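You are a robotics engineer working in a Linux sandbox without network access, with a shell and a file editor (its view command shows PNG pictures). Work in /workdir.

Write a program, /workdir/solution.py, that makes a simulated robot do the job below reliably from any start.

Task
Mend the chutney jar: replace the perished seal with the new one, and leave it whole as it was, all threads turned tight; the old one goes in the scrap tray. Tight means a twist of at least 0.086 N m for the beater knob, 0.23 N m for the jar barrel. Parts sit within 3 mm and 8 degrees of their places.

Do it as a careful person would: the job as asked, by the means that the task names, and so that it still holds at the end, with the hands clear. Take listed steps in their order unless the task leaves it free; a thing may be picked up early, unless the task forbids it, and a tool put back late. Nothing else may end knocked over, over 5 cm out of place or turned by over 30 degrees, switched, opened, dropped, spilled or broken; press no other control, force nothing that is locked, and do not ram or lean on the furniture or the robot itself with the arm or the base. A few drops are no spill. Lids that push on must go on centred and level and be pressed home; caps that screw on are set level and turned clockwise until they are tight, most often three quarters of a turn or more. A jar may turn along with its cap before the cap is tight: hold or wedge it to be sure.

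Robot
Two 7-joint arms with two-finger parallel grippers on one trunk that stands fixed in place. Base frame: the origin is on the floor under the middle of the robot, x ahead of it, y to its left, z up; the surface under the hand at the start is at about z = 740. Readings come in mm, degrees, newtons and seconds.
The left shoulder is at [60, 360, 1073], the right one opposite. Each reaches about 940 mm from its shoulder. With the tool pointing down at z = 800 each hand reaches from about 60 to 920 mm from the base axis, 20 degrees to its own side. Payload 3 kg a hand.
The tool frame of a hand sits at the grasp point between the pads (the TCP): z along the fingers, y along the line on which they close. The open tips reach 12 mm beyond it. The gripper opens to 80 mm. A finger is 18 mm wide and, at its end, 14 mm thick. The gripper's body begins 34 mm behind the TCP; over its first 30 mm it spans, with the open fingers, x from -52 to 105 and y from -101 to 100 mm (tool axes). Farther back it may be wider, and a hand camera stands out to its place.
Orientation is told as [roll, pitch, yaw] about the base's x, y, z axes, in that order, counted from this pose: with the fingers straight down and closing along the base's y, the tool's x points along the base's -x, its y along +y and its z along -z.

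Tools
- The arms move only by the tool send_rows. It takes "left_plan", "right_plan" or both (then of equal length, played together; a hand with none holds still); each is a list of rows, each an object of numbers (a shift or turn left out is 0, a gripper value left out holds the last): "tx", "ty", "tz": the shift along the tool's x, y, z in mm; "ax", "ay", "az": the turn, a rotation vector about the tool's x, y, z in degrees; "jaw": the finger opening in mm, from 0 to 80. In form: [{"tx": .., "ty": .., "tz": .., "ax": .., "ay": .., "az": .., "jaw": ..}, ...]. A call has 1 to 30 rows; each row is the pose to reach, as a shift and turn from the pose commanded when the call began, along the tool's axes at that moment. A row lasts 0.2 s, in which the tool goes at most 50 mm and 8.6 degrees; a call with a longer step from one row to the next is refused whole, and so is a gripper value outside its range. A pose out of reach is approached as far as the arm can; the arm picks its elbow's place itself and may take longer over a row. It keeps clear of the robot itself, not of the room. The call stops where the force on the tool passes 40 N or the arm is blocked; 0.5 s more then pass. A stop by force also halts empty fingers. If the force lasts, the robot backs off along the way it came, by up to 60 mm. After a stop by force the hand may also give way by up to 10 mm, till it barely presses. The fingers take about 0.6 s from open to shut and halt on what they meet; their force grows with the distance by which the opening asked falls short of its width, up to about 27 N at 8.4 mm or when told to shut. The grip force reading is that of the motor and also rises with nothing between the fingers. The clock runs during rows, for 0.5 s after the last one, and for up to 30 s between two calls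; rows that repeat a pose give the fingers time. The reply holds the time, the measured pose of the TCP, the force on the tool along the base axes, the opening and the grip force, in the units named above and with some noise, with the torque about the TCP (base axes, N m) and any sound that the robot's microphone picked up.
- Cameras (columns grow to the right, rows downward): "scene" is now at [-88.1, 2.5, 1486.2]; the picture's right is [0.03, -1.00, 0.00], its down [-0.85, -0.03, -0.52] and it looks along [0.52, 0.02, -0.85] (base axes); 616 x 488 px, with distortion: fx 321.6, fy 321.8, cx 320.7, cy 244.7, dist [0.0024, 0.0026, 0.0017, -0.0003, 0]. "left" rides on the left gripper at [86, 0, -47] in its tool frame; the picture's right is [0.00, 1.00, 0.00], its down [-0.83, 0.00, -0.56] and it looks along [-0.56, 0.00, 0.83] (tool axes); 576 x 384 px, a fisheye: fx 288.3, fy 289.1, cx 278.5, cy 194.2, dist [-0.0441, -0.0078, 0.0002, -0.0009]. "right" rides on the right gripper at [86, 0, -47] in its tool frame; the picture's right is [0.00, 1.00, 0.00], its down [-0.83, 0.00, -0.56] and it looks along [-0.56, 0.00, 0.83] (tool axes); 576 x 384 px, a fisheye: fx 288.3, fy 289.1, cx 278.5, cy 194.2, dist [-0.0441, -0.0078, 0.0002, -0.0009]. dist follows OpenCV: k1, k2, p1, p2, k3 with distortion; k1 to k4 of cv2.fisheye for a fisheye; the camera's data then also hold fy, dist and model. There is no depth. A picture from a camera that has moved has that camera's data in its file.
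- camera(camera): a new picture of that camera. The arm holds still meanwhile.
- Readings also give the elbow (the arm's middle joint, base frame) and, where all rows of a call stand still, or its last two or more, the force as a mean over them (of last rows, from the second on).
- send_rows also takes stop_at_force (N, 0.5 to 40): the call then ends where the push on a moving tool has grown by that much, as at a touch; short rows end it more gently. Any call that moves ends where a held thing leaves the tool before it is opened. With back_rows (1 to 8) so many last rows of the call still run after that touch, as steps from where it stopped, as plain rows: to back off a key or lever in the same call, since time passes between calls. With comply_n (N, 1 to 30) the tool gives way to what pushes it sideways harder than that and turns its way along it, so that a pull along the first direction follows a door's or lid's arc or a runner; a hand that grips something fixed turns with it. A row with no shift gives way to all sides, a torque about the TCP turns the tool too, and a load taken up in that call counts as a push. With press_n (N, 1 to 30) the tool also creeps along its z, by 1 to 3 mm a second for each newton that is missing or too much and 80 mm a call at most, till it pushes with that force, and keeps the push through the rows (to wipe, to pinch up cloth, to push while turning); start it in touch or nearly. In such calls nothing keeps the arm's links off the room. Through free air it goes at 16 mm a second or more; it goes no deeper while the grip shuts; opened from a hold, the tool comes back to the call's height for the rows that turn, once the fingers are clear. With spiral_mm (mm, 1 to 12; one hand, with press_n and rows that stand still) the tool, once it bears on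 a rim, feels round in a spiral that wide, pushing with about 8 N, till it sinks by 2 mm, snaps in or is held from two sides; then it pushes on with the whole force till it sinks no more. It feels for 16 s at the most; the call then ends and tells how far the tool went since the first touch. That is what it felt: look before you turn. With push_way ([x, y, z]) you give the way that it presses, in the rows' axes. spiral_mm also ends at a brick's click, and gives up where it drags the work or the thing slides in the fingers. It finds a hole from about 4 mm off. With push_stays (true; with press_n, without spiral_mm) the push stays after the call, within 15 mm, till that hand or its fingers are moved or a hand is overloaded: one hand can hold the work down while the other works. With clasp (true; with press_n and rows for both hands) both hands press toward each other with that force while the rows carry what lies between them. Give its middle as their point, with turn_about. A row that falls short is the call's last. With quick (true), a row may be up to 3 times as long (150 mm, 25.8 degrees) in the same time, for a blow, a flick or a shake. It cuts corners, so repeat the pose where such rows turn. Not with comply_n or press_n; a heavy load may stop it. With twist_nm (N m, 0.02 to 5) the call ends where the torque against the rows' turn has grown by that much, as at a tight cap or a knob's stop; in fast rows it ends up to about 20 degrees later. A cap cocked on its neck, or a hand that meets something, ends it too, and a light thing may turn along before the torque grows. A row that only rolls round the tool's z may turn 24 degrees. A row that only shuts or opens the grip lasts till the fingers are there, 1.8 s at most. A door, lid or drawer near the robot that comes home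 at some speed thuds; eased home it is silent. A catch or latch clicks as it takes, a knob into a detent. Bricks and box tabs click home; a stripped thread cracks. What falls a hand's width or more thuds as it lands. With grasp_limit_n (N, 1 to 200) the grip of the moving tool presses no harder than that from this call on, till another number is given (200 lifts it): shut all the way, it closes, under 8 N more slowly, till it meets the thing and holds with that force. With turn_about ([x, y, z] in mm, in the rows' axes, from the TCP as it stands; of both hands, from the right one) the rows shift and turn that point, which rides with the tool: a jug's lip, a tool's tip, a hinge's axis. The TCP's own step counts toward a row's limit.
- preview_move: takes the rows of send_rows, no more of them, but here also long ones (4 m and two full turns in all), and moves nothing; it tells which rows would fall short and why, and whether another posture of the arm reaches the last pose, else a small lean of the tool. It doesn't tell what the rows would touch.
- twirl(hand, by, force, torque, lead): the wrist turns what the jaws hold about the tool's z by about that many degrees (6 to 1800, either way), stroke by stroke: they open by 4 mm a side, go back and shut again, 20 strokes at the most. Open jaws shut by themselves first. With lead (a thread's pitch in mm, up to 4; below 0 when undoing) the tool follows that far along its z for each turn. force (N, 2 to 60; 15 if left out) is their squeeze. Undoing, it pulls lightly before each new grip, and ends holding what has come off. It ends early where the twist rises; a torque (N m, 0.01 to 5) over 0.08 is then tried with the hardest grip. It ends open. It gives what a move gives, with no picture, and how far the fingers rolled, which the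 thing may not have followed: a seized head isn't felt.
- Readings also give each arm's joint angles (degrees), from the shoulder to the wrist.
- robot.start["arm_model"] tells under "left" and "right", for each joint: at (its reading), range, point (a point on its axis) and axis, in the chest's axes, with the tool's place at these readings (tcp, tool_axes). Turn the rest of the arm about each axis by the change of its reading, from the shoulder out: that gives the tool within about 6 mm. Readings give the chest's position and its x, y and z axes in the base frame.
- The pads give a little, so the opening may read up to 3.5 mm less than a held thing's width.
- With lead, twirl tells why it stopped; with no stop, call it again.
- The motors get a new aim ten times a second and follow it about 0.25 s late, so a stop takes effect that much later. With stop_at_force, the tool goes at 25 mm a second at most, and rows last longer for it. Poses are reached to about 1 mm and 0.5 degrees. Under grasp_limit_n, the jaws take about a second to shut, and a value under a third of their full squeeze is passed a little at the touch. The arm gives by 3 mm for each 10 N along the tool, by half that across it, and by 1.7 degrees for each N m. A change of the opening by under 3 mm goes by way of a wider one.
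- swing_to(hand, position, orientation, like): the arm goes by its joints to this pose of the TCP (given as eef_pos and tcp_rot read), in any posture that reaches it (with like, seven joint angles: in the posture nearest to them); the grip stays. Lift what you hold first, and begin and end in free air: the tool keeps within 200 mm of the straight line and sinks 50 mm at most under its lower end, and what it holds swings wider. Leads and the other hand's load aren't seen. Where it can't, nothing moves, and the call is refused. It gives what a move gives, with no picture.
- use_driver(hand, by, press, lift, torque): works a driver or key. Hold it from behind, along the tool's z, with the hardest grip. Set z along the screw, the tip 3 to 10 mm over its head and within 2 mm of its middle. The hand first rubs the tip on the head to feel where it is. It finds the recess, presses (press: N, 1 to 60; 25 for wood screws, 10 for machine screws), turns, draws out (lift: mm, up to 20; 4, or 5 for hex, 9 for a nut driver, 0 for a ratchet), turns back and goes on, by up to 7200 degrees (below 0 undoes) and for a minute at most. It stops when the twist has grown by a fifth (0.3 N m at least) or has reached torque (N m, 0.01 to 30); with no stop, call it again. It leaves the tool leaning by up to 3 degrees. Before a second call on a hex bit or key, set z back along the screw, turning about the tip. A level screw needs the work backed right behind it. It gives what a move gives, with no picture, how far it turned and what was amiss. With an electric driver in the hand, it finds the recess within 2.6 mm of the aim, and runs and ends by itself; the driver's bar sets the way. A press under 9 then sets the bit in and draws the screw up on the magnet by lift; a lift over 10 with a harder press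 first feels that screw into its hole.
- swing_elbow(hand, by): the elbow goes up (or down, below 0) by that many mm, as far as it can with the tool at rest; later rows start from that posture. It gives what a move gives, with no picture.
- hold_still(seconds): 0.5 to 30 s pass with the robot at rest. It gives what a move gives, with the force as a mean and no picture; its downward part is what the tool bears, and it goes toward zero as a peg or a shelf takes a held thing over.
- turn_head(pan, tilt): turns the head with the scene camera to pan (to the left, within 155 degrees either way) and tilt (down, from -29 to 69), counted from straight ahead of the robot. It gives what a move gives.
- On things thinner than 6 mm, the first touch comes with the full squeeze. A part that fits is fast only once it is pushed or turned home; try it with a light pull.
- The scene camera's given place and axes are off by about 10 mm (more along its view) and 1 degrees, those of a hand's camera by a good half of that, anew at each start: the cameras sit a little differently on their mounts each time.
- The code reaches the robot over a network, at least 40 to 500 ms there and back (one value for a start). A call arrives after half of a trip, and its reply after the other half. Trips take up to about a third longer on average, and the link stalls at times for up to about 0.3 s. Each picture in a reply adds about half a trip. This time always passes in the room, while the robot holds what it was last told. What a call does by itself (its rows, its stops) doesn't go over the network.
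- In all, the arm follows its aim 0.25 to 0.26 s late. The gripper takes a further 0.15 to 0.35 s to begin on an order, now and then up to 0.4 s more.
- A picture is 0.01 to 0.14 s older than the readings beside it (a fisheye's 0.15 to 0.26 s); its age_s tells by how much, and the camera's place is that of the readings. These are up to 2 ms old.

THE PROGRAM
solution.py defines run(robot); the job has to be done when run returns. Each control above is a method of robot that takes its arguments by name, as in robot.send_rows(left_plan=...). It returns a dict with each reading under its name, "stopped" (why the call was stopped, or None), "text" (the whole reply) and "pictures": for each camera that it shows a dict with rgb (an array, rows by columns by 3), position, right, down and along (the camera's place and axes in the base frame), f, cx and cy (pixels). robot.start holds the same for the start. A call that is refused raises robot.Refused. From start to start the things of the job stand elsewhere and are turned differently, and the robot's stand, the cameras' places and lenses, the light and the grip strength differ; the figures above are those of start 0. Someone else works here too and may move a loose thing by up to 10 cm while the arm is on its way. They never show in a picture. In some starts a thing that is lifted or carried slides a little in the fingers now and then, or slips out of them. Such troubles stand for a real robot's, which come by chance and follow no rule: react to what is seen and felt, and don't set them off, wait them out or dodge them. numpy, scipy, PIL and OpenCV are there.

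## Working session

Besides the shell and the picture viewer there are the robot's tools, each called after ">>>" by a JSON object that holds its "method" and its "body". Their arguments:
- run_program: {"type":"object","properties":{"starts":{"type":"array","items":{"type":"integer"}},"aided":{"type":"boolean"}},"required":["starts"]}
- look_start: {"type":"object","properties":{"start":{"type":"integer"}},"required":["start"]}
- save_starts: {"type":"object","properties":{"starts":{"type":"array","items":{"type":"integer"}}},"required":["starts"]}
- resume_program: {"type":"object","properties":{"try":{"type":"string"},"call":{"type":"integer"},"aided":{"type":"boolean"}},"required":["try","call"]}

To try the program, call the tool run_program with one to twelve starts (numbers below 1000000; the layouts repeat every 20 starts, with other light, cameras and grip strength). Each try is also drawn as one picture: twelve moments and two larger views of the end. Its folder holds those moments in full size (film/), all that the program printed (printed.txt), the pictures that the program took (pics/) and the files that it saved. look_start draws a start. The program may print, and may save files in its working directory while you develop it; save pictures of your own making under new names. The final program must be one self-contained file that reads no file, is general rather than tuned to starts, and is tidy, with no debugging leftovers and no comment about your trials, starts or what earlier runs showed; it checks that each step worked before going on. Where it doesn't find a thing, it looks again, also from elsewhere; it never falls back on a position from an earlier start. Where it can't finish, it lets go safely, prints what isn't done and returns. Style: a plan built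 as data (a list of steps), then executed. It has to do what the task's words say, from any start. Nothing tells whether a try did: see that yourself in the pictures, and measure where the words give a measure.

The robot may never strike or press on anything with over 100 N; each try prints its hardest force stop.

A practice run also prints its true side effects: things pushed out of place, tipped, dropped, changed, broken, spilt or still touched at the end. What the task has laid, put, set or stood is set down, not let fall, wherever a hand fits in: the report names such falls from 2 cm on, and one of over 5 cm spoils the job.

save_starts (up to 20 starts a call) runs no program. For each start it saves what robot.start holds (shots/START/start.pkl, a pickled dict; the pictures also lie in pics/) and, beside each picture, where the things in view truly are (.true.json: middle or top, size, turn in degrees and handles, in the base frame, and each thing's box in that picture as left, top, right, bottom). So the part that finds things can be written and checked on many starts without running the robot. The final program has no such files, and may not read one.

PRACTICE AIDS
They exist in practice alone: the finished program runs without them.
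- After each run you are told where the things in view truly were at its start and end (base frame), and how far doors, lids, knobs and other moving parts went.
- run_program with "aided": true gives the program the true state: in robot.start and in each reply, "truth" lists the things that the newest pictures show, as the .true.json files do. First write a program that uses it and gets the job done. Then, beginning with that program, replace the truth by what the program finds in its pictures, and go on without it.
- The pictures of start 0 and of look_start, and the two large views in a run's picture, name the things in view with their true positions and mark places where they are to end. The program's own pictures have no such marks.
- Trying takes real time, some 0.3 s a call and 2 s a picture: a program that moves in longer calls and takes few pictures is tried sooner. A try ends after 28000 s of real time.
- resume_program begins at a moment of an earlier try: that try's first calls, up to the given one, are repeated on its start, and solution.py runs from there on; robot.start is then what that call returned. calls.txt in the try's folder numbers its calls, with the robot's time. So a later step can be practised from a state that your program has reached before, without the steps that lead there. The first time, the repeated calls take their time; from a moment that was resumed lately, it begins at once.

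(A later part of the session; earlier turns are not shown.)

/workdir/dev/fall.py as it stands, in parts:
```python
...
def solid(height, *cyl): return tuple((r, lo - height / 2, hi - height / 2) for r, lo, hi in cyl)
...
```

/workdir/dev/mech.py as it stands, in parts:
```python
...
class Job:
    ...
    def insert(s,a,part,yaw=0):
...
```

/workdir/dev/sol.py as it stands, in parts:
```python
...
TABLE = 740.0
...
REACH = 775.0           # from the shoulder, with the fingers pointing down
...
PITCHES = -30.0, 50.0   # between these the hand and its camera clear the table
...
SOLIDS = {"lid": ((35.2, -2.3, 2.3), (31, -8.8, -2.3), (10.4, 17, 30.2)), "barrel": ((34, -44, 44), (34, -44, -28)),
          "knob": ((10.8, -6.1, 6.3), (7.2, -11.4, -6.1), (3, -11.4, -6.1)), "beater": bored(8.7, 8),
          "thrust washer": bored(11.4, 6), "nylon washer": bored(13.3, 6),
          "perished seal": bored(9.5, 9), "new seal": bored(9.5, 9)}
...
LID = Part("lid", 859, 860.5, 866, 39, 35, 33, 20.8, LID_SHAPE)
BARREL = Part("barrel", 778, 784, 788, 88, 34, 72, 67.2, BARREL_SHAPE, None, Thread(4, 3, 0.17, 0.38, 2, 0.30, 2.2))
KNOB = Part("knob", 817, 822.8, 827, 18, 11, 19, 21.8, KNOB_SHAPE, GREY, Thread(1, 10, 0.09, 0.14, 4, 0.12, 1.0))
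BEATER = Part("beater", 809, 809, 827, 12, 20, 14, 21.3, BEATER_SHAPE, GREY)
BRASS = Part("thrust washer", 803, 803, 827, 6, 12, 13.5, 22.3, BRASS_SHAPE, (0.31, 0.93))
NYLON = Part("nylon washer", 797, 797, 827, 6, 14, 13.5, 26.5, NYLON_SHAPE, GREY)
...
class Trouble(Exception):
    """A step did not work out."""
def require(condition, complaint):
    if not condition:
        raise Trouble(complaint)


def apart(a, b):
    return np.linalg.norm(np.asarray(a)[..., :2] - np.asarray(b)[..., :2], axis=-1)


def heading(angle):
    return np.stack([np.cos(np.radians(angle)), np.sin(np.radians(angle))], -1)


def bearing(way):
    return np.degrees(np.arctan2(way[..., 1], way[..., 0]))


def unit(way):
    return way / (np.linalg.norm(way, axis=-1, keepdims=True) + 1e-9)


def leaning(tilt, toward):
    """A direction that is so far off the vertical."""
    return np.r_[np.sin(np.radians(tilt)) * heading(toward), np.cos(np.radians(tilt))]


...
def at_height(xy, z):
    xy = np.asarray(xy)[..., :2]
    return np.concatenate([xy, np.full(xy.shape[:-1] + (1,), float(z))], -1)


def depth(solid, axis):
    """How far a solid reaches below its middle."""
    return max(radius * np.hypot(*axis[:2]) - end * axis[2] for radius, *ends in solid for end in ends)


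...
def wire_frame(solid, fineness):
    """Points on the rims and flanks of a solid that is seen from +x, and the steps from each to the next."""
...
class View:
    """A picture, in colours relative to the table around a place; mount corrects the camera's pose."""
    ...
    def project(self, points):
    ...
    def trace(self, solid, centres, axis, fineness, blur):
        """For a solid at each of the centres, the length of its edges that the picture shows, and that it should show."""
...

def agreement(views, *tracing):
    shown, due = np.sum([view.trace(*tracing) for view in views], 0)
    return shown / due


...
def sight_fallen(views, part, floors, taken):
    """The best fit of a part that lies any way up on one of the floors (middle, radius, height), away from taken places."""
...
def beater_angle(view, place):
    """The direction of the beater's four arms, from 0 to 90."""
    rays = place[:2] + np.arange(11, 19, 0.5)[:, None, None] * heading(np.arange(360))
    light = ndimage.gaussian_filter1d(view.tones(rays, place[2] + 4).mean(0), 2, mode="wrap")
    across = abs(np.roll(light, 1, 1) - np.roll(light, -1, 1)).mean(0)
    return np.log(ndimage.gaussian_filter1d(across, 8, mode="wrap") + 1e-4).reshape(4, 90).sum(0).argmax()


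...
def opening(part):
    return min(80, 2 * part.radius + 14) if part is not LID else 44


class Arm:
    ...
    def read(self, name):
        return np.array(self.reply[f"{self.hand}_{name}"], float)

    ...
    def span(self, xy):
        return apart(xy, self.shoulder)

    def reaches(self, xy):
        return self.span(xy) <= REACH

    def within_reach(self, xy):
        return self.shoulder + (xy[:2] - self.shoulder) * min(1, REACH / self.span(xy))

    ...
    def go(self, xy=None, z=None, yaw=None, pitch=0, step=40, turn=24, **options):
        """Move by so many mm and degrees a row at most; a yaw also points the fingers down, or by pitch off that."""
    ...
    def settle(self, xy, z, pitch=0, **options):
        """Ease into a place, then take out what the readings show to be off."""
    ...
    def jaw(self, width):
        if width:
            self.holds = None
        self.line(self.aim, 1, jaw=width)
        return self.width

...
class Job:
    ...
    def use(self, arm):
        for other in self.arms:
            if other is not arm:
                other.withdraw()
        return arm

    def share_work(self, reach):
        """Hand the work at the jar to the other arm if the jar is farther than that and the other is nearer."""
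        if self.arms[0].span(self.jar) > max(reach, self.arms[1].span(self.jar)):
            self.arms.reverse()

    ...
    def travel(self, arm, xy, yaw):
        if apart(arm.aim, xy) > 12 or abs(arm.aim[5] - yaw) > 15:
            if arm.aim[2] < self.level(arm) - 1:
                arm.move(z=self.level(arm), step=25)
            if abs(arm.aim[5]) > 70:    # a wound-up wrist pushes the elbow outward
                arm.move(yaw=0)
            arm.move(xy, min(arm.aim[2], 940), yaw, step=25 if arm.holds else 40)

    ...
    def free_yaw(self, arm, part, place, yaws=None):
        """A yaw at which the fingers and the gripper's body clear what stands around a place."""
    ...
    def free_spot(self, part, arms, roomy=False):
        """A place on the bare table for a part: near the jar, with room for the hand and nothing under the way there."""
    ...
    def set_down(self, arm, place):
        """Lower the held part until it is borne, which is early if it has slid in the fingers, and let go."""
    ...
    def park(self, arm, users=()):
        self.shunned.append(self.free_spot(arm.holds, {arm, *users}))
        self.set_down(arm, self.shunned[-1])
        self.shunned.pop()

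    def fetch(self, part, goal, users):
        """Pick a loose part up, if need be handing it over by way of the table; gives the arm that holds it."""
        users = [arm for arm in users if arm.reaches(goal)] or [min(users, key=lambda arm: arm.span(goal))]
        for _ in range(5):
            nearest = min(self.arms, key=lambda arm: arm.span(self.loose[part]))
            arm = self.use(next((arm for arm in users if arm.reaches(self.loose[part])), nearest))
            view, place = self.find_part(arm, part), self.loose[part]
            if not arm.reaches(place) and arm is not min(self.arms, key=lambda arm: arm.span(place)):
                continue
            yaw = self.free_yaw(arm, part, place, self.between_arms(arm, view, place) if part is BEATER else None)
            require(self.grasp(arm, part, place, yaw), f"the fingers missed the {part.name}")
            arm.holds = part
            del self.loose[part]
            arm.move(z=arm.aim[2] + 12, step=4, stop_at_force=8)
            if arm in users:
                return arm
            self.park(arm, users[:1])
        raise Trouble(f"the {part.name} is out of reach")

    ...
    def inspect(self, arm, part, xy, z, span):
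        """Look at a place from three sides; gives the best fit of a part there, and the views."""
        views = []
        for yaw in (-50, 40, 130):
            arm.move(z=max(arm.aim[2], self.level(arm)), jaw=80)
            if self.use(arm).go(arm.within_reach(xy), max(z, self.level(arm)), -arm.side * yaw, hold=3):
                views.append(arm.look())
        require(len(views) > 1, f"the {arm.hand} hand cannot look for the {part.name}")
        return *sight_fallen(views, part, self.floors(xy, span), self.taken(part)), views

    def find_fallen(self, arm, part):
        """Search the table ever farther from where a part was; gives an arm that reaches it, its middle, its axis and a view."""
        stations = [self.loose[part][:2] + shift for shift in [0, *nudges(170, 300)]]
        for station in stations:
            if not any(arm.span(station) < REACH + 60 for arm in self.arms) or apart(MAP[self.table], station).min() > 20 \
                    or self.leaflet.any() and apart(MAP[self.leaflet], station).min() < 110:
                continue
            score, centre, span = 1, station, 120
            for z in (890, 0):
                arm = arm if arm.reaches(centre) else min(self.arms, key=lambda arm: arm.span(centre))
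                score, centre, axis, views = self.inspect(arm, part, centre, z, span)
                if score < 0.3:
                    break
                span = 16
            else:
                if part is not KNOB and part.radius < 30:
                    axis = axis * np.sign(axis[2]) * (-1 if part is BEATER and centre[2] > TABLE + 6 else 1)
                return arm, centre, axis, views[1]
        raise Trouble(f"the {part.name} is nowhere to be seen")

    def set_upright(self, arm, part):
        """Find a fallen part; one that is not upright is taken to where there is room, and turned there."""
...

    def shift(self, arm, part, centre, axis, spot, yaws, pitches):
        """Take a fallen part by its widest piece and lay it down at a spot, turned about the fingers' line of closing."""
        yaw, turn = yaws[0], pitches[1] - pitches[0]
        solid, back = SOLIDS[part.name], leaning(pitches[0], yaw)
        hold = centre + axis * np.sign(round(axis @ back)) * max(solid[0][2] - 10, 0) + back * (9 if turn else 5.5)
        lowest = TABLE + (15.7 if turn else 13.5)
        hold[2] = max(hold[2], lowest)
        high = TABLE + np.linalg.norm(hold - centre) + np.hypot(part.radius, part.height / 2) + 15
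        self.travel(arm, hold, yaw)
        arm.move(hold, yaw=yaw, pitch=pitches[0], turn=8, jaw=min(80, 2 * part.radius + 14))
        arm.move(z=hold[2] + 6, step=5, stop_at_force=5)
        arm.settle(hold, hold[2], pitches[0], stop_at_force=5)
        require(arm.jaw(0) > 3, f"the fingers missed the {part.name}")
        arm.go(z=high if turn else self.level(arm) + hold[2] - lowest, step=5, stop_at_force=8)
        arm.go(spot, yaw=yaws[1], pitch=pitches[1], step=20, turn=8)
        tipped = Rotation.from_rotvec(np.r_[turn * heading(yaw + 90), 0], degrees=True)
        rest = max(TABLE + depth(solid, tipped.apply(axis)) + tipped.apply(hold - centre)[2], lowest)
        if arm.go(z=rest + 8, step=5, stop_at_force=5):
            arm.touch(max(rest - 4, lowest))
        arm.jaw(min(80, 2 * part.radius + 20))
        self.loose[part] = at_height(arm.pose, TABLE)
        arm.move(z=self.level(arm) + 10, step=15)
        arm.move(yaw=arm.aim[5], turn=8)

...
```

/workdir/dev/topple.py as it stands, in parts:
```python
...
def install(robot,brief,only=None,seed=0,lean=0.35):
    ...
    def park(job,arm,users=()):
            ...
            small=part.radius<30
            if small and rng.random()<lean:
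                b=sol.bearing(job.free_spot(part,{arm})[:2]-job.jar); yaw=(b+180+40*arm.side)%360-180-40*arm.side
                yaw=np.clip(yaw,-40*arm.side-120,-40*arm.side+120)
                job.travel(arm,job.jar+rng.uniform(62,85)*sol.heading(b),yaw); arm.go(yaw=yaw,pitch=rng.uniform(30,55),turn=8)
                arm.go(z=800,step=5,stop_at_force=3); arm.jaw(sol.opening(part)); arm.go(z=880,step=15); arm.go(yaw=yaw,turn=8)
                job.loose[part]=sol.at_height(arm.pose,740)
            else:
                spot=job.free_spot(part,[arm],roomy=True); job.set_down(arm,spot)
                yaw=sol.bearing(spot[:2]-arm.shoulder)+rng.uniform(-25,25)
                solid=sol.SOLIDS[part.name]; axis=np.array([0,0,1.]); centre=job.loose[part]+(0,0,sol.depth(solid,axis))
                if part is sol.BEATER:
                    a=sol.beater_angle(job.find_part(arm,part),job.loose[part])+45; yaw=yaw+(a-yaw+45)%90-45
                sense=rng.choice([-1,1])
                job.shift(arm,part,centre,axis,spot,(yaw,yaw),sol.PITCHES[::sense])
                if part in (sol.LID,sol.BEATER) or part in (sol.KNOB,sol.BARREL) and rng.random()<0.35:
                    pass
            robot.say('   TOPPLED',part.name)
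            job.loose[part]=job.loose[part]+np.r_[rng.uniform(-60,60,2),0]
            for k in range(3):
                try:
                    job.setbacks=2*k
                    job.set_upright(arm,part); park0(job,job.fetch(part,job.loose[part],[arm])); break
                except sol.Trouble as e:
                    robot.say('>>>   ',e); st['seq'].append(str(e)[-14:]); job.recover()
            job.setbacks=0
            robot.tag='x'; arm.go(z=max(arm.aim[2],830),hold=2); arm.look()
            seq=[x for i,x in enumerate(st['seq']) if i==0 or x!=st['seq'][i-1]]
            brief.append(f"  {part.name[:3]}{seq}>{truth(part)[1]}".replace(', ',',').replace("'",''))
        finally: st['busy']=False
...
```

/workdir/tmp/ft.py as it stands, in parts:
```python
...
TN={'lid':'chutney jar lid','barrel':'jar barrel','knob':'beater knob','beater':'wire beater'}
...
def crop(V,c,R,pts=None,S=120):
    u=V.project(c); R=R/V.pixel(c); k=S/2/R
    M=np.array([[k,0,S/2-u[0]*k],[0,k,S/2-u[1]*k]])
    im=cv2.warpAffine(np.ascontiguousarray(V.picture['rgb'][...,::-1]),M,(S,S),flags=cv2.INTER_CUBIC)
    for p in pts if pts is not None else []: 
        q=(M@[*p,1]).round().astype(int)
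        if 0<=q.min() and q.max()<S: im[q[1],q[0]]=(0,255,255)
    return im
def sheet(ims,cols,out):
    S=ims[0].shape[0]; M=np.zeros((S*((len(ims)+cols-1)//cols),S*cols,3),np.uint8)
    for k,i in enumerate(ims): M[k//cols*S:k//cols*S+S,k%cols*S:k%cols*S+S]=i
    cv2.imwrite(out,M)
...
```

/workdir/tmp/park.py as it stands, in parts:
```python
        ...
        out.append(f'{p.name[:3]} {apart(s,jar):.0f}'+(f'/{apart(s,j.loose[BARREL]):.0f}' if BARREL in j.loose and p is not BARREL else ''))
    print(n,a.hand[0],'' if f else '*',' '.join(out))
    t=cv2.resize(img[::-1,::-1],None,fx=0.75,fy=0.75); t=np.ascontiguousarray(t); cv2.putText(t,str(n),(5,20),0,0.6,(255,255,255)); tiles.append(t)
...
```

View /workdir/tmp/a.png

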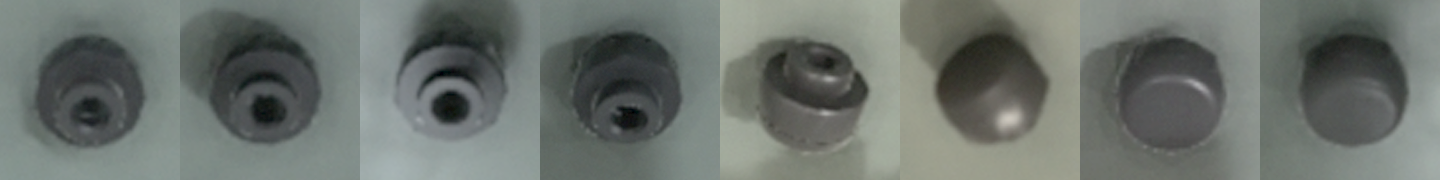

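```bash
cd /workdir && python3 - <<'E'
s=open('dev/sol.py').read()
def rep(a,b,n=1):
    global s
    assert s.count(a)==n,(a,s.count(a))
    s=s.replace(a,b)
rep('''def agreement(views, *tracing):
    shown, due = np.sum([view.trace(*tracing) for view in views], 0)
    return shown / due
''','''def agreement(views, solid, *tracing):
    """The edges that the pictures show less a toll for all that are due, in lengths of the solid's girth."""
    shown, due = np.mean([view.trace(solid, *tracing) for view in views], 0)
    return (shown - 0.2 * due) / (2 * np.pi * solid[0][0])
''')
open('dev/sol.py','w').write(s)
s=open('tmp/park.py').read()
s=s.replace("    print(n,a.hand[0],'' if f else '*',' '.join(out))","""    out=[]
    for p in (LID,BARREL,KNOB,BEATER,BRASS,NYLON):
        try: s=j.free_spot(p,[a],True); out.append(f'{p.name[:3]}{s[:2].astype(int)}'.replace(' ',','))
        except Trouble: out.append(p.name[:3]+'-')
    print(n,a.hand[0],' '.join(out))""")
open('tmp/park2.py','w').write(s)
E
python3 tmp/park2.py
```

```text
0 r lid[,520,-388] bar[,636,-344] kno[,520,-388] bea[,476,-252] thr[,520,-388] nyl[,520,-388]
1 r lid[,436,-204] bar[,448,-240] kno[,432,-184] bea[,432,-184] thr[,432,-184] nyl[448,-92]
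2 r lid[,564,-184] bar[,568,-352] kno- bea- thr- nyl-
3 r lid- bar[,556,-404] kno- bea- thr- nyl-
4 r lid- bar[,576,-336] kno- bea- thr- nyl-
5 r lid- bar[,508,-376] kno[,468,-216] bea- thr- nyl-
6 r lid- bar[,596,-404] kno- bea- thr- nyl-
7 l lid[560,264] bar[584,492] kno[512,348] bea[588,652] thr[588,652] nyl[588,652]
8 r lid[,464,-300] bar[,480,-364] kno[,464,-300] bea[,484,-212] thr[,464,-300] nyl[,464,-300]
9 r lid- bar[,500,-324] kno- bea[,460,-144] thr- nyl-
10 r lid- bar- kno- bea- thr- nyl-
11 r lid- bar[,552,-404] kno- bea- thr- nyl-
12 l lid- bar[552,484] kno- bea- thr- nyl-
13 r lid[360,-88] bar[,440,-256] kno[,440,-256] bea[,440,-256] thr[,440,-256] nyl[,440,-256]
14 r lid[,388,-164] bar[,664,-388] kno- bea- thr- nyl-
15 r lid- bar[,536,-432] kno- bea[,448,-184] thr- nyl-
16 r lid[,412,-244] bar[,428,-384] kno[396,-60] bea[,448,-164] thr[396,,92] nyl[392,144]
17 l lid[536,220] bar[512,528] kno[480,332] bea[528,652] thr[480,332] nyl[484,-68]
18 r lid- bar[,536,-372] kno- bea- thr- nyl-
19 r lid[,504,-180] bar[,512,-384] kno- bea- thr- nyl-
```

```bash
cd /workdir && sed -i 's/j.free_spot(p,\[a\],True)/j.free_spot(p,[j.arms[1]],True)/; s/for p in (LID,BARREL,KNOB,BEATER,BRASS,NYLON):$/for p in (LID,BARREL,KNOB):/' tmp/park2.py && python3 tmp/park2.py | paste - - && grep -n "def set_upright" -A32 dev/sol.py | head -5
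```

```text
0 r lid[540,392] bar[536,432] kno[536,392]	1 r lid[636,540] bar[616,588] kno[460,244]
2 r lid[548,316] bar[568,348] kno[544,308]	3 r lid[560,100] bar[560,360] kno[532,260]
4 r lid[572,388] bar[568,384] kno[548,344]	5 r lid[496,140] bar[508,392] kno[500,328]
6 r lid[560,328] bar[600,412] kno[536,180]	7 l lid[,564,-232] bar[,568,-240] kno[,556,-108]
8 r lid[432,364] bar[424,416] kno[444,380]	9 r lid[512,184] bar[524,476] kno[520,424]
10 r lid[532,484] bar[516,520] kno[524,484]	11 r lid[568,128] bar[568,296] kno[568,288]
12 l lid[,556,-228] bar[,656,-260] kno[,556,-228]	13 r lid[552,204] bar[576,212] kno[552,204]
14 r lid[424,316] bar[468,416] kno[416,188]	15 r lid[644,440] bar[652,440] kno[540,388]
16 r lid[628,444] bar[628,444] kno[392,-56]	17 l lid[,524,-200] bar[,544,-260] kno[,504,-180]
18 r lid[600,144] bar[540,372] kno[528,280]	19 r lid[660,352] bar[664,392] kno[660,352]
1113:    def set_upright(self, arm, part):
1114-        """Find a fallen part; one that is not upright is taken to where there is room, and turned there."""
1115-        spot = None
1116-        for _ in range(6):
1117-            arm, centre, axis, view = self.find_fallen(arm, part)
```

```bash
cd /workdir && python3 - <<'E'
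s=open('dev/sol.py').read()
a=s.index("    def set_upright(self, arm, part):"); b=s.index("    def shift(self")
s=s[:a]+'''    def set_upright(self, arm, part):
        """Find a fallen part.  One that is not upright is taken to the idle arm's side, where there is room to turn it."""
        turner, room = self.arms[1], None
        for _ in range(8):
            arm, centre, axis, view = self.find_fallen(arm, part)
            tilt, self.loose[part] = np.degrees(np.arccos(axis[2])), at_height(centre, TABLE)
            if tilt < 14 and centre[2] < TABLE + depth(SOLIDS[part.name], axis) + 2.5:
                return
            require(arm.span(centre) < REACH + 25, f"the {part.name} is out of reach")
            room = self.free_spot(part, [turner], roomy=True) if room is None else room
            outward = bearing(room[:2] - turner.shoulder)
            if part is BEATER and abs(axis[2]) > 0.7:
                across, turns = beater_angle(view, centre - (0, 0, 4)) + 45, 90
            elif abs(axis[2]) > 0.95:
                across, turns = outward, 45
            else:
                across, turns = bearing(axis), 90 if abs(axis[2]) < 0.3 and part.radius < 20 else 180
            if arm is turner and apart(centre, room) < 30:
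                yaw = nearest(across, outward, turns if tilt > 150 else 180)
                pitches = np.array(PITCHES[::-1 if axis[:2] @ heading(yaw) > 0 else 1]) * min(tilt / np.ptp(PITCHES), 1)
                self.shift(arm, part, centre, axis, room, (yaw, yaw), pitches)
            else:
                yaws = dict.fromkeys(nearest(across, -arm.side * yaw, turns) for yaw in (30, 75, -15, 120, -45))
                yaw = self.free_yaw(arm, part, centre - (0, 0, part.grip - 5), list(yaws))
                spot = room if arm.reaches(room) else self.free_spot(part, self.arms)
                self.shift(arm, part, centre, axis, spot, (yaw, nearest(yaw + outward - across, -30 * arm.side, 180)), (0, 0))
                arm = turner
        raise Trouble(f"the {part.name} cannot be set upright")

'''+s[b:]
s=s.replace('''def unit(way):''','''def nearest(angle, wanted, period):
    """The angle, give or take some periods, that is nearest to a wanted one."""
    return angle + period * round((wanted - angle) / period)


def unit(way):''')
s=s.replace('''            nearest = min(self.arms, key=lambda arm: arm.span(self.loose[part]))
            arm = self.use(next((arm for arm in users if arm.reaches(self.loose[part])), nearest))''','''            arm = self.use(self.arm_for(self.loose[part], users))''')
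s=s.replace("if not arm.reaches(place) and arm is not min(self.arms, key=lambda arm: arm.span(place)):","if arm is not self.arm_for(place, [arm]):")
s=s.replace("arm = arm if arm.reaches(centre) else min(self.arms, key=lambda arm: arm.span(centre))","arm = self.use(self.arm_for(centre, [arm]))")
s=s.replace("if self.use(arm).go(arm.within_reach(xy), max(z,","if arm.go(arm.within_reach(xy), max(z,")
s=s.replace('''    def share_work(self, reach):''','''    def arm_for(self, place, liked):
        """The first of the liked arms that reaches a place, or else the nearest arm."""
        return next((arm for arm in liked if arm.reaches(place)), min(self.arms, key=lambda arm: arm.span(place)))

    def share_work(self, reach):''')
open('dev/sol.py','w').write(s)
s=open('dev/topple.py').read()
old=s[s.index("                spot=job.free_spot(part,[arm],roomy=True)"):s.index("                yaw=sol.bearing(spot")]
s=s.replace(old,'''                park0(job,arm,job.arms); turner=job.arms[1]; spot=job.free_spot(part,[turner],roomy=True)
                arm=job.fetch(part,spot,[turner]); job.set_down(arm,spot)
''')
s=s.replace('''                    pass
''','''                    if part is not sol.LID or 1:
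                        try:
                            arm,centre,axis,view=job.find_fallen(arm,part)
                            if abs(axis[2])<0.5:
                                yaw=sol.nearest(sol.bearing(axis),yaw,180)
                                job.shift(arm,part,centre,axis,spot,(yaw,yaw),sol.PITCHES[::1 if axis[:2]@sol.heading(yaw)>0 else -1])
                        except sol.Trouble as e: robot.say('>>>   h',e)
''')
s=s.replace("if part in (sol.LID,sol.BEATER) or part in (sol.KNOB,sol.BARREL) and rng.random()<0.35:","if part in (sol.KNOB,sol.BARREL) and rng.random()<0.35:")
s=s.replace('''                job.shift(arm,part,centre,axis,spot,(yaw,yaw),sol.PITCHES[::sense])
''','''                if part in (sol.LID,sol.BEATER):
                    h=centre+9*sol.leaning(-30,yaw); h[2]=max(h[2],755.7)
                    job.travel(arm,h,yaw); arm.go(h,yaw=yaw,pitch=-30,turn=8,jaw=sol.opening(part) if part is sol.BEATER else 80); arm.go(z=h[2]+5,step=5,stop_at_force=5); arm.settle(h,h[2],-30); arm.jaw(0)
                    arm.go(z=830,step=8); arm.go(yaw=yaw,pitch=88,turn=8); arm.go(z=795,step=4,stop_at_force=3); arm.jaw(80); arm.go(z=880,step=15); arm.go(yaw=yaw,turn=8)
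                else: job.shift(arm,part,centre,axis,spot,(yaw,yaw),sol.PITCHES[::sense])
''')
s=s.replace("park0(job,job.fetch(part,job.loose[part],[arm])); break","arm=job.fetch(part,job.jar,job.arms[:1]); park0(job,arm); break")
open('dev/topple.py','w').write(s)
E
cat > lt <<'E'
#!/bin/bash
# lt run start : the eventful lines
grep -E "STOP|REACH|>>>  |INSPECT|TOPPLED|heard=th|REFUSED|Error" /workdir/runs/$1_start$2/log.txt | grep -v "stop_: 2.5" | sed 's/ t [0-9.]* p / /; s/ Tz -\?0.0[0-9]*//; s/the force on the tool passed.*), *//; s/the [a-z]* hand did not get through: stopped in//; s/ j \[.*//; s/  */ /g; s/INSPECT//' | cut -c1-${3:-130}
E
chmod +x lt
```

```text
(no output)
```

>>> {"method": "run_program", "body": {"starts": [5,17], "aided": true}}

```text
start 5: the program ran to its end; ended at 2983 s after 1530 calls; force stops 0; side effects: none; picture: runs/035_start5/film.png
truly, at the start (base frame, mm): jar holder middle [641.0, -42.0, 754.0], turned -89.0 degrees; jar foot middle [636.0, -42.0, 790.0], turned -89.0 degrees; new seal middle [638.0, 229.0, 760.0], turned -114.0 degrees; jar barrel middle [641.0, -42.0, 822.0], turned -89.0 degrees; chutney jar lid middle [641.0, -42.0, 879.0], turned -89.0 degrees; scrap top [648.0, -307.0, 744.0], turned -87.0 degrees; chutney jar leaflet middle [840.0, 234.0, 873.0], turned -85.0 degrees; spares board middle [638.0, 229.0, 751.0], turned -114.0 degrees; scrap tray middle [648.0, -307.0, 751.0], turned -87.0 degrees
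truly, at the end (base frame, mm): 
lid[132,0,be set upright,0,e measured one,0]>0|bar[90,180,90,0,90,0,90,be set upright,90,0,90,s the tool got,90,: out of reach]>90|kno[86,0]>0|bea[0]>0|the left hand did not get through: out of reach|nyl[90,0]>0|per[90,180]>180|The jar is mended. ; real min 36

start 17: the program ran to its end; ended at 1603 s after 888 calls; force stops 0; side effects: none; picture: runs/035_start17/film.png
truly, at the start (base frame, mm): jar holder middle [694.0, 79.0, 754.0], turned -127.0 degrees; jar foot middle [690.0, 82.0, 790.0], turned -127.0 degrees; new seal middle [682.0, 358.0, 760.0], turned -91.0 degrees; jar barrel middle [694.0, 79.0, 822.0], turned -127.0 degrees; chutney jar lid middle [694.0, 79.0, 879.0], turned -127.0 degrees; scrap top [691.0, -194.0, 744.0], turned -109.0 degrees; spares board middle [682.0, 358.0, 751.0], turned -91.0 degrees; scrap tray middle [691.0, -194.0, 751.0], turned -109.0 degrees
truly, at the end (base frame, mm): jar holder middle [694.0, 79.0, 754.0], turned -126.0 degrees; jar foot middle [692.0, 81.0, 790.0], turned -126.0 degrees; new seal middle [682.0, 358.0, 760.0], turned -91.0 degrees; nylon washer middle [512.0, 159.0, 743.0], turned -126.0 degrees; thrust washer middle [633.0, -40.0, 743.0], turned -101.0 degrees; wire beater middle [555.0, 32.0, 746.0], turned -135.0 degrees; beater knob middle [563.0, 108.0, 749.0], turned 166.0 degrees; jar barrel middle [560.0, -288.0, 774.0], turned -176.0 degrees; chutney jar lid middle [550.0, -60.0, 759.0], turned -17.0 degrees; perished seal middle [508.0, 80.0, 744.0], turned -126.0 degrees; scrap top [691.0, -194.0, 744.0], turned -109.0 degrees; spares board middle [682.0, 358.0, 751.0], turned -91.0 degrees; scrap tray middle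 [691.0, -194.0, 751.0], turned -109.0 degrees
lid[180,s the tool got,180,132,0,e measured one,0,e measured one]>0|bar[90,0,90,0,90,be set upright,0,90,s the tool got,90,s the tool got]>90|there is no room for the knob|there is no room for the beater|there is no room for the thrust washer|there is no room for the nylon washer|there is no room for the perished seal|The jar is mended. ; real min 22
```

```bash
cd /workdir && ./lt 035 5 115 | grep -v " 120 score" | awk 'NR<=9 || /barrel/&&c++<5 || !/barrel|lid/' | head -48; echo; ./lt 035 17 | grep -v " 120 score" | head -16
```

```text
84 l [498.1,74.6,833.5] r [1.4,67.6,-57.0] F [-0.3,0.7,0.5] w 68.5 27.4 e [300,164,1167] STOP row 14 the arm was bl
85 l {stop_: 3} [498.1,74.6,833.3] r [1.5,67.3,-56.9] F [-0.1,0.6,-0.1] w 68.5 27.3 e [301,159,1168] STOP row 1 
 TOPPLED lid
  lid 16 score 0.59 [564.68 6.89 766. ] tilt 131 toward 150 true [557. 11. 760.] 132
  lid 16 score 0.62 [504.82 90.83 766.01] tilt 131 toward -175 true [496. 90. 760.] 132
  lid 16 score 0.94 [503.32 70.17 748.88] tilt 177 toward 136 true [502. 70. 759.] 0
188 l {stop_: 5} [503.6,70.8,796.0] r [0.1,49.3,-33.2] F [0.4,0.3,-0.6] w 68.2 26.9 e [341,246,1199] STOP row 4 the
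  lid 16 score 0.90 [454.46 94.19 749.06] tilt 177 toward 143 true [454. 94. 759.] 0
  lid 16 score 0.94 [500.29 71.76 748.75] tilt 177 toward 135 true [499. 72. 759.] 0
250 l {stop_: 5} [503.2,70.2,796.3] r [0.1,49.3,-32.8] F [-0.1,0.1,-1.0] w 68.7 27.4 e [346,256,1195] STOP row 4 th
373 l {stop_: 5} [496.3,74.4,788.9] r [-0.4,49.4,-33.3] F [0.5,-0.3,0.8] w 80.2 0.1 e [326,227,1208] STOP row 26 th
>>> row 26 (left hand): the arm was blocked (hand on something outside); the commanded pose is now the measured one
405 l {stop_: 5} [502.6,69.7,794.9] r [0.1,49.4,-33.0] F [0.9,0.3,-0.1] w 68.3 26.9 e [366,301,1160] STOP row 4 the
  barrel 16 score 0.50 [555.21 393.07 775.38] tilt 90 toward -171 true [555. 393. 774.] 90
 TOPPLED barrel
  barrel 16 score 0.65 [515.25 386.7 784.31] tilt 180 toward -84 true [515. 386. 784.] 180
  barrel 16 score 0.52 [550.36 391.13 775.08] tilt 89 toward 3 true [550. 391. 774.] 90
  barrel 16 score 0.53 [516.33 384.59 775.14] tilt 89 toward 4 true [516. 385. 774.] 90
925 l {stop_: 5} [512.2,385.1,784.7] r [-0.2,-29.9,2.4] F [-0.2,-0.1,0.4] w 79.9 0.1 e [204,128,1250] STOP row 4 
>>> row 4 (left hand): the force on the tool changed by as much as was asked; the commanded pose now lies on the ro
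952 l {stop_: 5} [513.2,381.9,796.6] r [0.1,-29.5,2.2] F [0.7,0.1,-0.4] w 79.9 0.0 e [271,373,1320]
>>> the left hand did not get through: out of reach
955 l [503.0,381.3,800.0] r [0.0,-29.5,2.2] F [0.1,0.5,0.8] w 79.9 0.1 e [267,370,1326]
 TOPPLED knob
  knob 16 score 0.66 [454.75 -49.83 750.04] tilt 91 toward -45 true [453. -49. 751.] 86
  knob 16 score 0.60 [464.71 -49.15 749.05] tilt 12 toward 21 true [464. -49. 749.] 0
1178 l [461.5,-50.1,835.0] r [-3.1,78.7,1.3] F [0.0,0.5,0.4] w 16.5 27.2 e [354,228,1108] STOP row 15 the arm was b
1179 l {stop_: 3} [464.3,-51.3,834.3] r [-5.2,78.1,-0.8] F [0.9,0.5,-0.4] w 16.5 27.3 e [360,229,1103] STOP row 4 t
 TOPPLED beater
  beater 16 score 0.57 [470.58 -28.73 743.88] tilt 4 toward 111 true [470. -29. 746.] 0
1261 l {stop_: 5} [457.2,234.6,783.2] r [-0.2,-29.9,-39.7] F [-0.8,0.0,0.1] w 38.2 0.1 e [282,433,1296]
>>> the left hand did not get through: out of reach
1264 l [447.2,244.3,787.8] r [-0.5,-29.6,-39.5] F [0.0,-0.7,0.1] w 79.9 0.0 e [277,443,1303]
1289 l {stop_: 5} [482.6,-3.4,752.3] r [0.2,0.0,-0.2] F [-0.5,-0.5,0.3] w 41.6 0.1 e [304,269,1268] STOP row 3 
 TOPPLED nylon washer
  nylon washer 16 score 0.38 [656. 494.69 753.53] tilt 90 toward -7 true [656. 495. 753.] 90
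  nylon washer 16 score 0.81 [641.78 501.33 743.19] tilt 177 toward -40 true [641. 501. 743.] 0
 TOPPLED perished seal
  perished seal 16 score 0.59 [641.34 497.25 749.53] tilt 90 toward 20 true [641. 497. 750.] 90
  perished seal 16 score 0.73 [644.38 498.29 743.99] tilt 1 toward -109 true [644. 498. 744.] 180

78 r [556.3,-45.8,830.2] r [-0.1,59.3,19.9] F [-0.1,-0.1,-0.7] w 68.6 25.9 e [352,-213,1053]
79 r {stop_: 3} [554.8,-47.0,807.1] r [-0.3,59.2,19.7] F [0.3,0.0,-0.8] w 68.6 25.9 e [346,-206,1026]
 TOPPLED lid
  lid 16 score 0.74 [595.24 -35.74 769.45] tilt 177 toward -121 true [595. -36. 759.] 180
  lid 16 score 0.75 [560.51 -44.31 768.7 ] tilt 179 toward -44 true [561. -44. 759.] 180
135 r {stop_: 5} [566.4,-40.4,800.2] r [0.5,50.2,32.6] F [-0.2,-1.2,-0.3] w 80.2 0.0 e [349,-208,1108] STOP row 22 
>>> row 22 (right hand): the force on the tool changed by as much as was asked; the commanded pose now lies on the row's line, as 
138 r [589.7,-27.4,805.9] r [1.1,46.8,33.1] F [-8.3,-7.1,10.1] w 80.2 0.0 e [338,-189,1047]
  lid 16 score 0.76 [560.91 -44.43 769.14] tilt 178 toward -119 true [561. -44. 759.] 180
  lid 16 score 0.47 [539.18 -50.95 765.63] tilt 132 toward -128 true [534. -57. 760.] 132
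203 r {stop_: 5} [554.5,-44.3,799.5] r [-0.2,49.2,51.4] F [-0.1,-0.9,-0.4] w 68.4 26.0 e [324,-185,1153] STOP row 5 the arm was bl
  lid 16 score 0.84 [577.67 -27.94 738.8 ] tilt 173 toward 127 true [577. -26. 759.] 0
  lid 16 score 0.80 [551.37 -61.1 741.84] tilt 165 toward 57 true [550. -60. 759.] 0
259 r {stop_: 5} [562.5,-55.4,776.8] r [0.2,49.1,32.1] F [0.1,1.4,-0.1] w 79.9 0.0 e [343,-206,1125] STOP row 28 the arm was block
>>> row 28 (right hand): the arm was blocked (hand on something outside); the commanded pose is now the measured one
262 r [587.2,-39.7,784.5] r [0.2,48.6,32.0] F [-0.5,0.6,-0.4] w 79.9 0.1 e [337,-189,1039]
```

```bash
cd /workdir && cat > tmp/trip.py <<'E'
import sys; sys.path.insert(0,'tmp'); sys.path.insert(0,'dev')
from ft import crop,sheet,TN
import pickle,glob,re,numpy as np,sol
np.set_printoptions(precision=1,suppress=True)
PART={p.name.split()[0]:p for p in (sol.LID,sol.BARREL,sol.KNOB,sol.BEATER,sol.BRASS,sol.NYLON,sol.OLD,sol.NEW)}
def triples(pats,kind,name='*'):
    for d in sorted(sum((glob.glob('/workdir/runs/'+p+'_*') for p in pats),[])):
        fs=sorted(glob.glob(f'{d}/*_{kind}_{name}.pkl'),key=lambda f:int(f.split('/')[-1].split('_')[0])); grp=[]
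        n=lambda f:int(f.split('/')[-1].split('_')[0])
        for f in fs:
            if grp and (n(f)-n(grp[-1])>4 or len(grp)==3): 
                if len(grp)==3: yield grp
                grp=[]
            grp.append(f)
        if len(grp)==3: yield grp
def load(grp):
    ds=[pickle.load(open(f,'rb')) for f in grp]; part=PART[grp[0][:-4].split('_')[-1]]
    t=ds[-1]['all'][TN.get(part.name,part.name)]; c=np.array(t['centre']); h=ds[0]['cam']; xy=np.array(ds[-1]['rep'][h+'_eef_pos'])
    return part,c,t['tilt'],xy,[sol.View(d['pic'],xy,d['mount']) for d in ds],ds[-1]['all']
def shown(V,solid,c,axis,fine=60):
    got={}; g0=V.grain
    def g(points,blur): got['p']=points; return g0(points,blur)
    ray=V.eye-c; near=sol.unit(ray-(ray@axis)*axis); frame=np.stack([near,np.cross(axis,near),axis])
    points,steps=sol.wire_frame(solid,fine); sight=sol.unit(frame@ray-points)+1e-6; ok=np.ones(len(points),bool)
    closest=-(points*sight)[...,:2].sum(-1)/sol.apart(sight,(0,0))**2
    for radius,low,high in solid:
        a,b=((end-points[:,2])/sight[...,2] for end in (low+0.3,high-0.3)); e,l=np.minimum(a,b).clip(0),np.maximum(a,b)
        ok&=(l<0)|(sol.apart(points,-closest.clip(e,l)[...,None]*sight)>0.96*radius)
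    return V.project(c+points@frame)[ok]
E
cat > tmp/t1.py <<'E'
from trip import *
ims=[]; seen=set()
for name in ('lid','barrel'):
  for grp in triples(['035'],'near',name):
    part,c,tilt,xy,views,_=load(grp)
    if (name,tilt) in seen: continue
    seen.add((name,tilt)); solid=sol.SOLIDS[name]
    s,p,a=sol.sight_fallen(views,part,[(xy,16,740)],[(0,0)])
    if tilt==0 and a[2]<0: a=-a
    print(name,tilt,round(s,2),p-c,round(np.degrees(np.arccos(a[2]))))
    for V in views[:2]: ims.append(crop(V,p,48 if name=='lid' else 75,shown(V,solid,p,a),S=240))
sheet(ims,6,'tmp/a.png')
E
python3 tmp/t1.py; grep -E "^(95[0-2]|126[01]) " runs/035_start5/log.txt | sed 's/.* p / /' | cut -c1-150
```

```text
lid 180 0.74 [0.1 0.2 9.9] 178
lid 132 0.47 [5.2 5.8 5.6] 131
lid 0 0.82 [ -1.    0.6 -16.5] 17
barrel 90 0.64 [-0.1 -0.7  0.2] 89
barrel 0 0.67 [-0.3 -0.5  0. ] 1
barrel 180 0.58 [1.2 0.8 0.8] 178
 [511.9,381.8,868.4] r [-0.1,0.1,2.3] F [-0.5,0.0,-0.7] Tz -0.02 w 79.9 0.2 e [174,378,1379] j [-20,6,17,147,-4,28,2]
 [512.0,382.2,868.8] r [-0.3,-29.7,2.3] F [0.7,-0.5,0.9] Tz -0.02 w 79.9 0.1 e [192,352,1368] j [20,10,-27,161,-19,-21,16]
 [513.2,381.9,796.6] r [0.1,-29.5,2.2] F [0.7,0.1,-0.4] Tz 0.03 w 79.9 0.0 e [271,373,1320] j [-3,26,0,157,0,-32,0] REACH
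 [457.2,234.7,856.4] r [0.0,-29.9,-39.8] F [0.4,0.0,-0.1] Tz 0.0 w 38.2 0.0 e [209,449,1349] j [-58,24,74,166,23,-21,-56]
 [457.2,234.6,783.2] r [-0.2,-29.9,-39.7] F [-0.8,0.0,0.1] Tz -0.02 w 38.2 0.1 e [282,433,1296] j [-30,35,40,161,4,-33,-44] REACH
```

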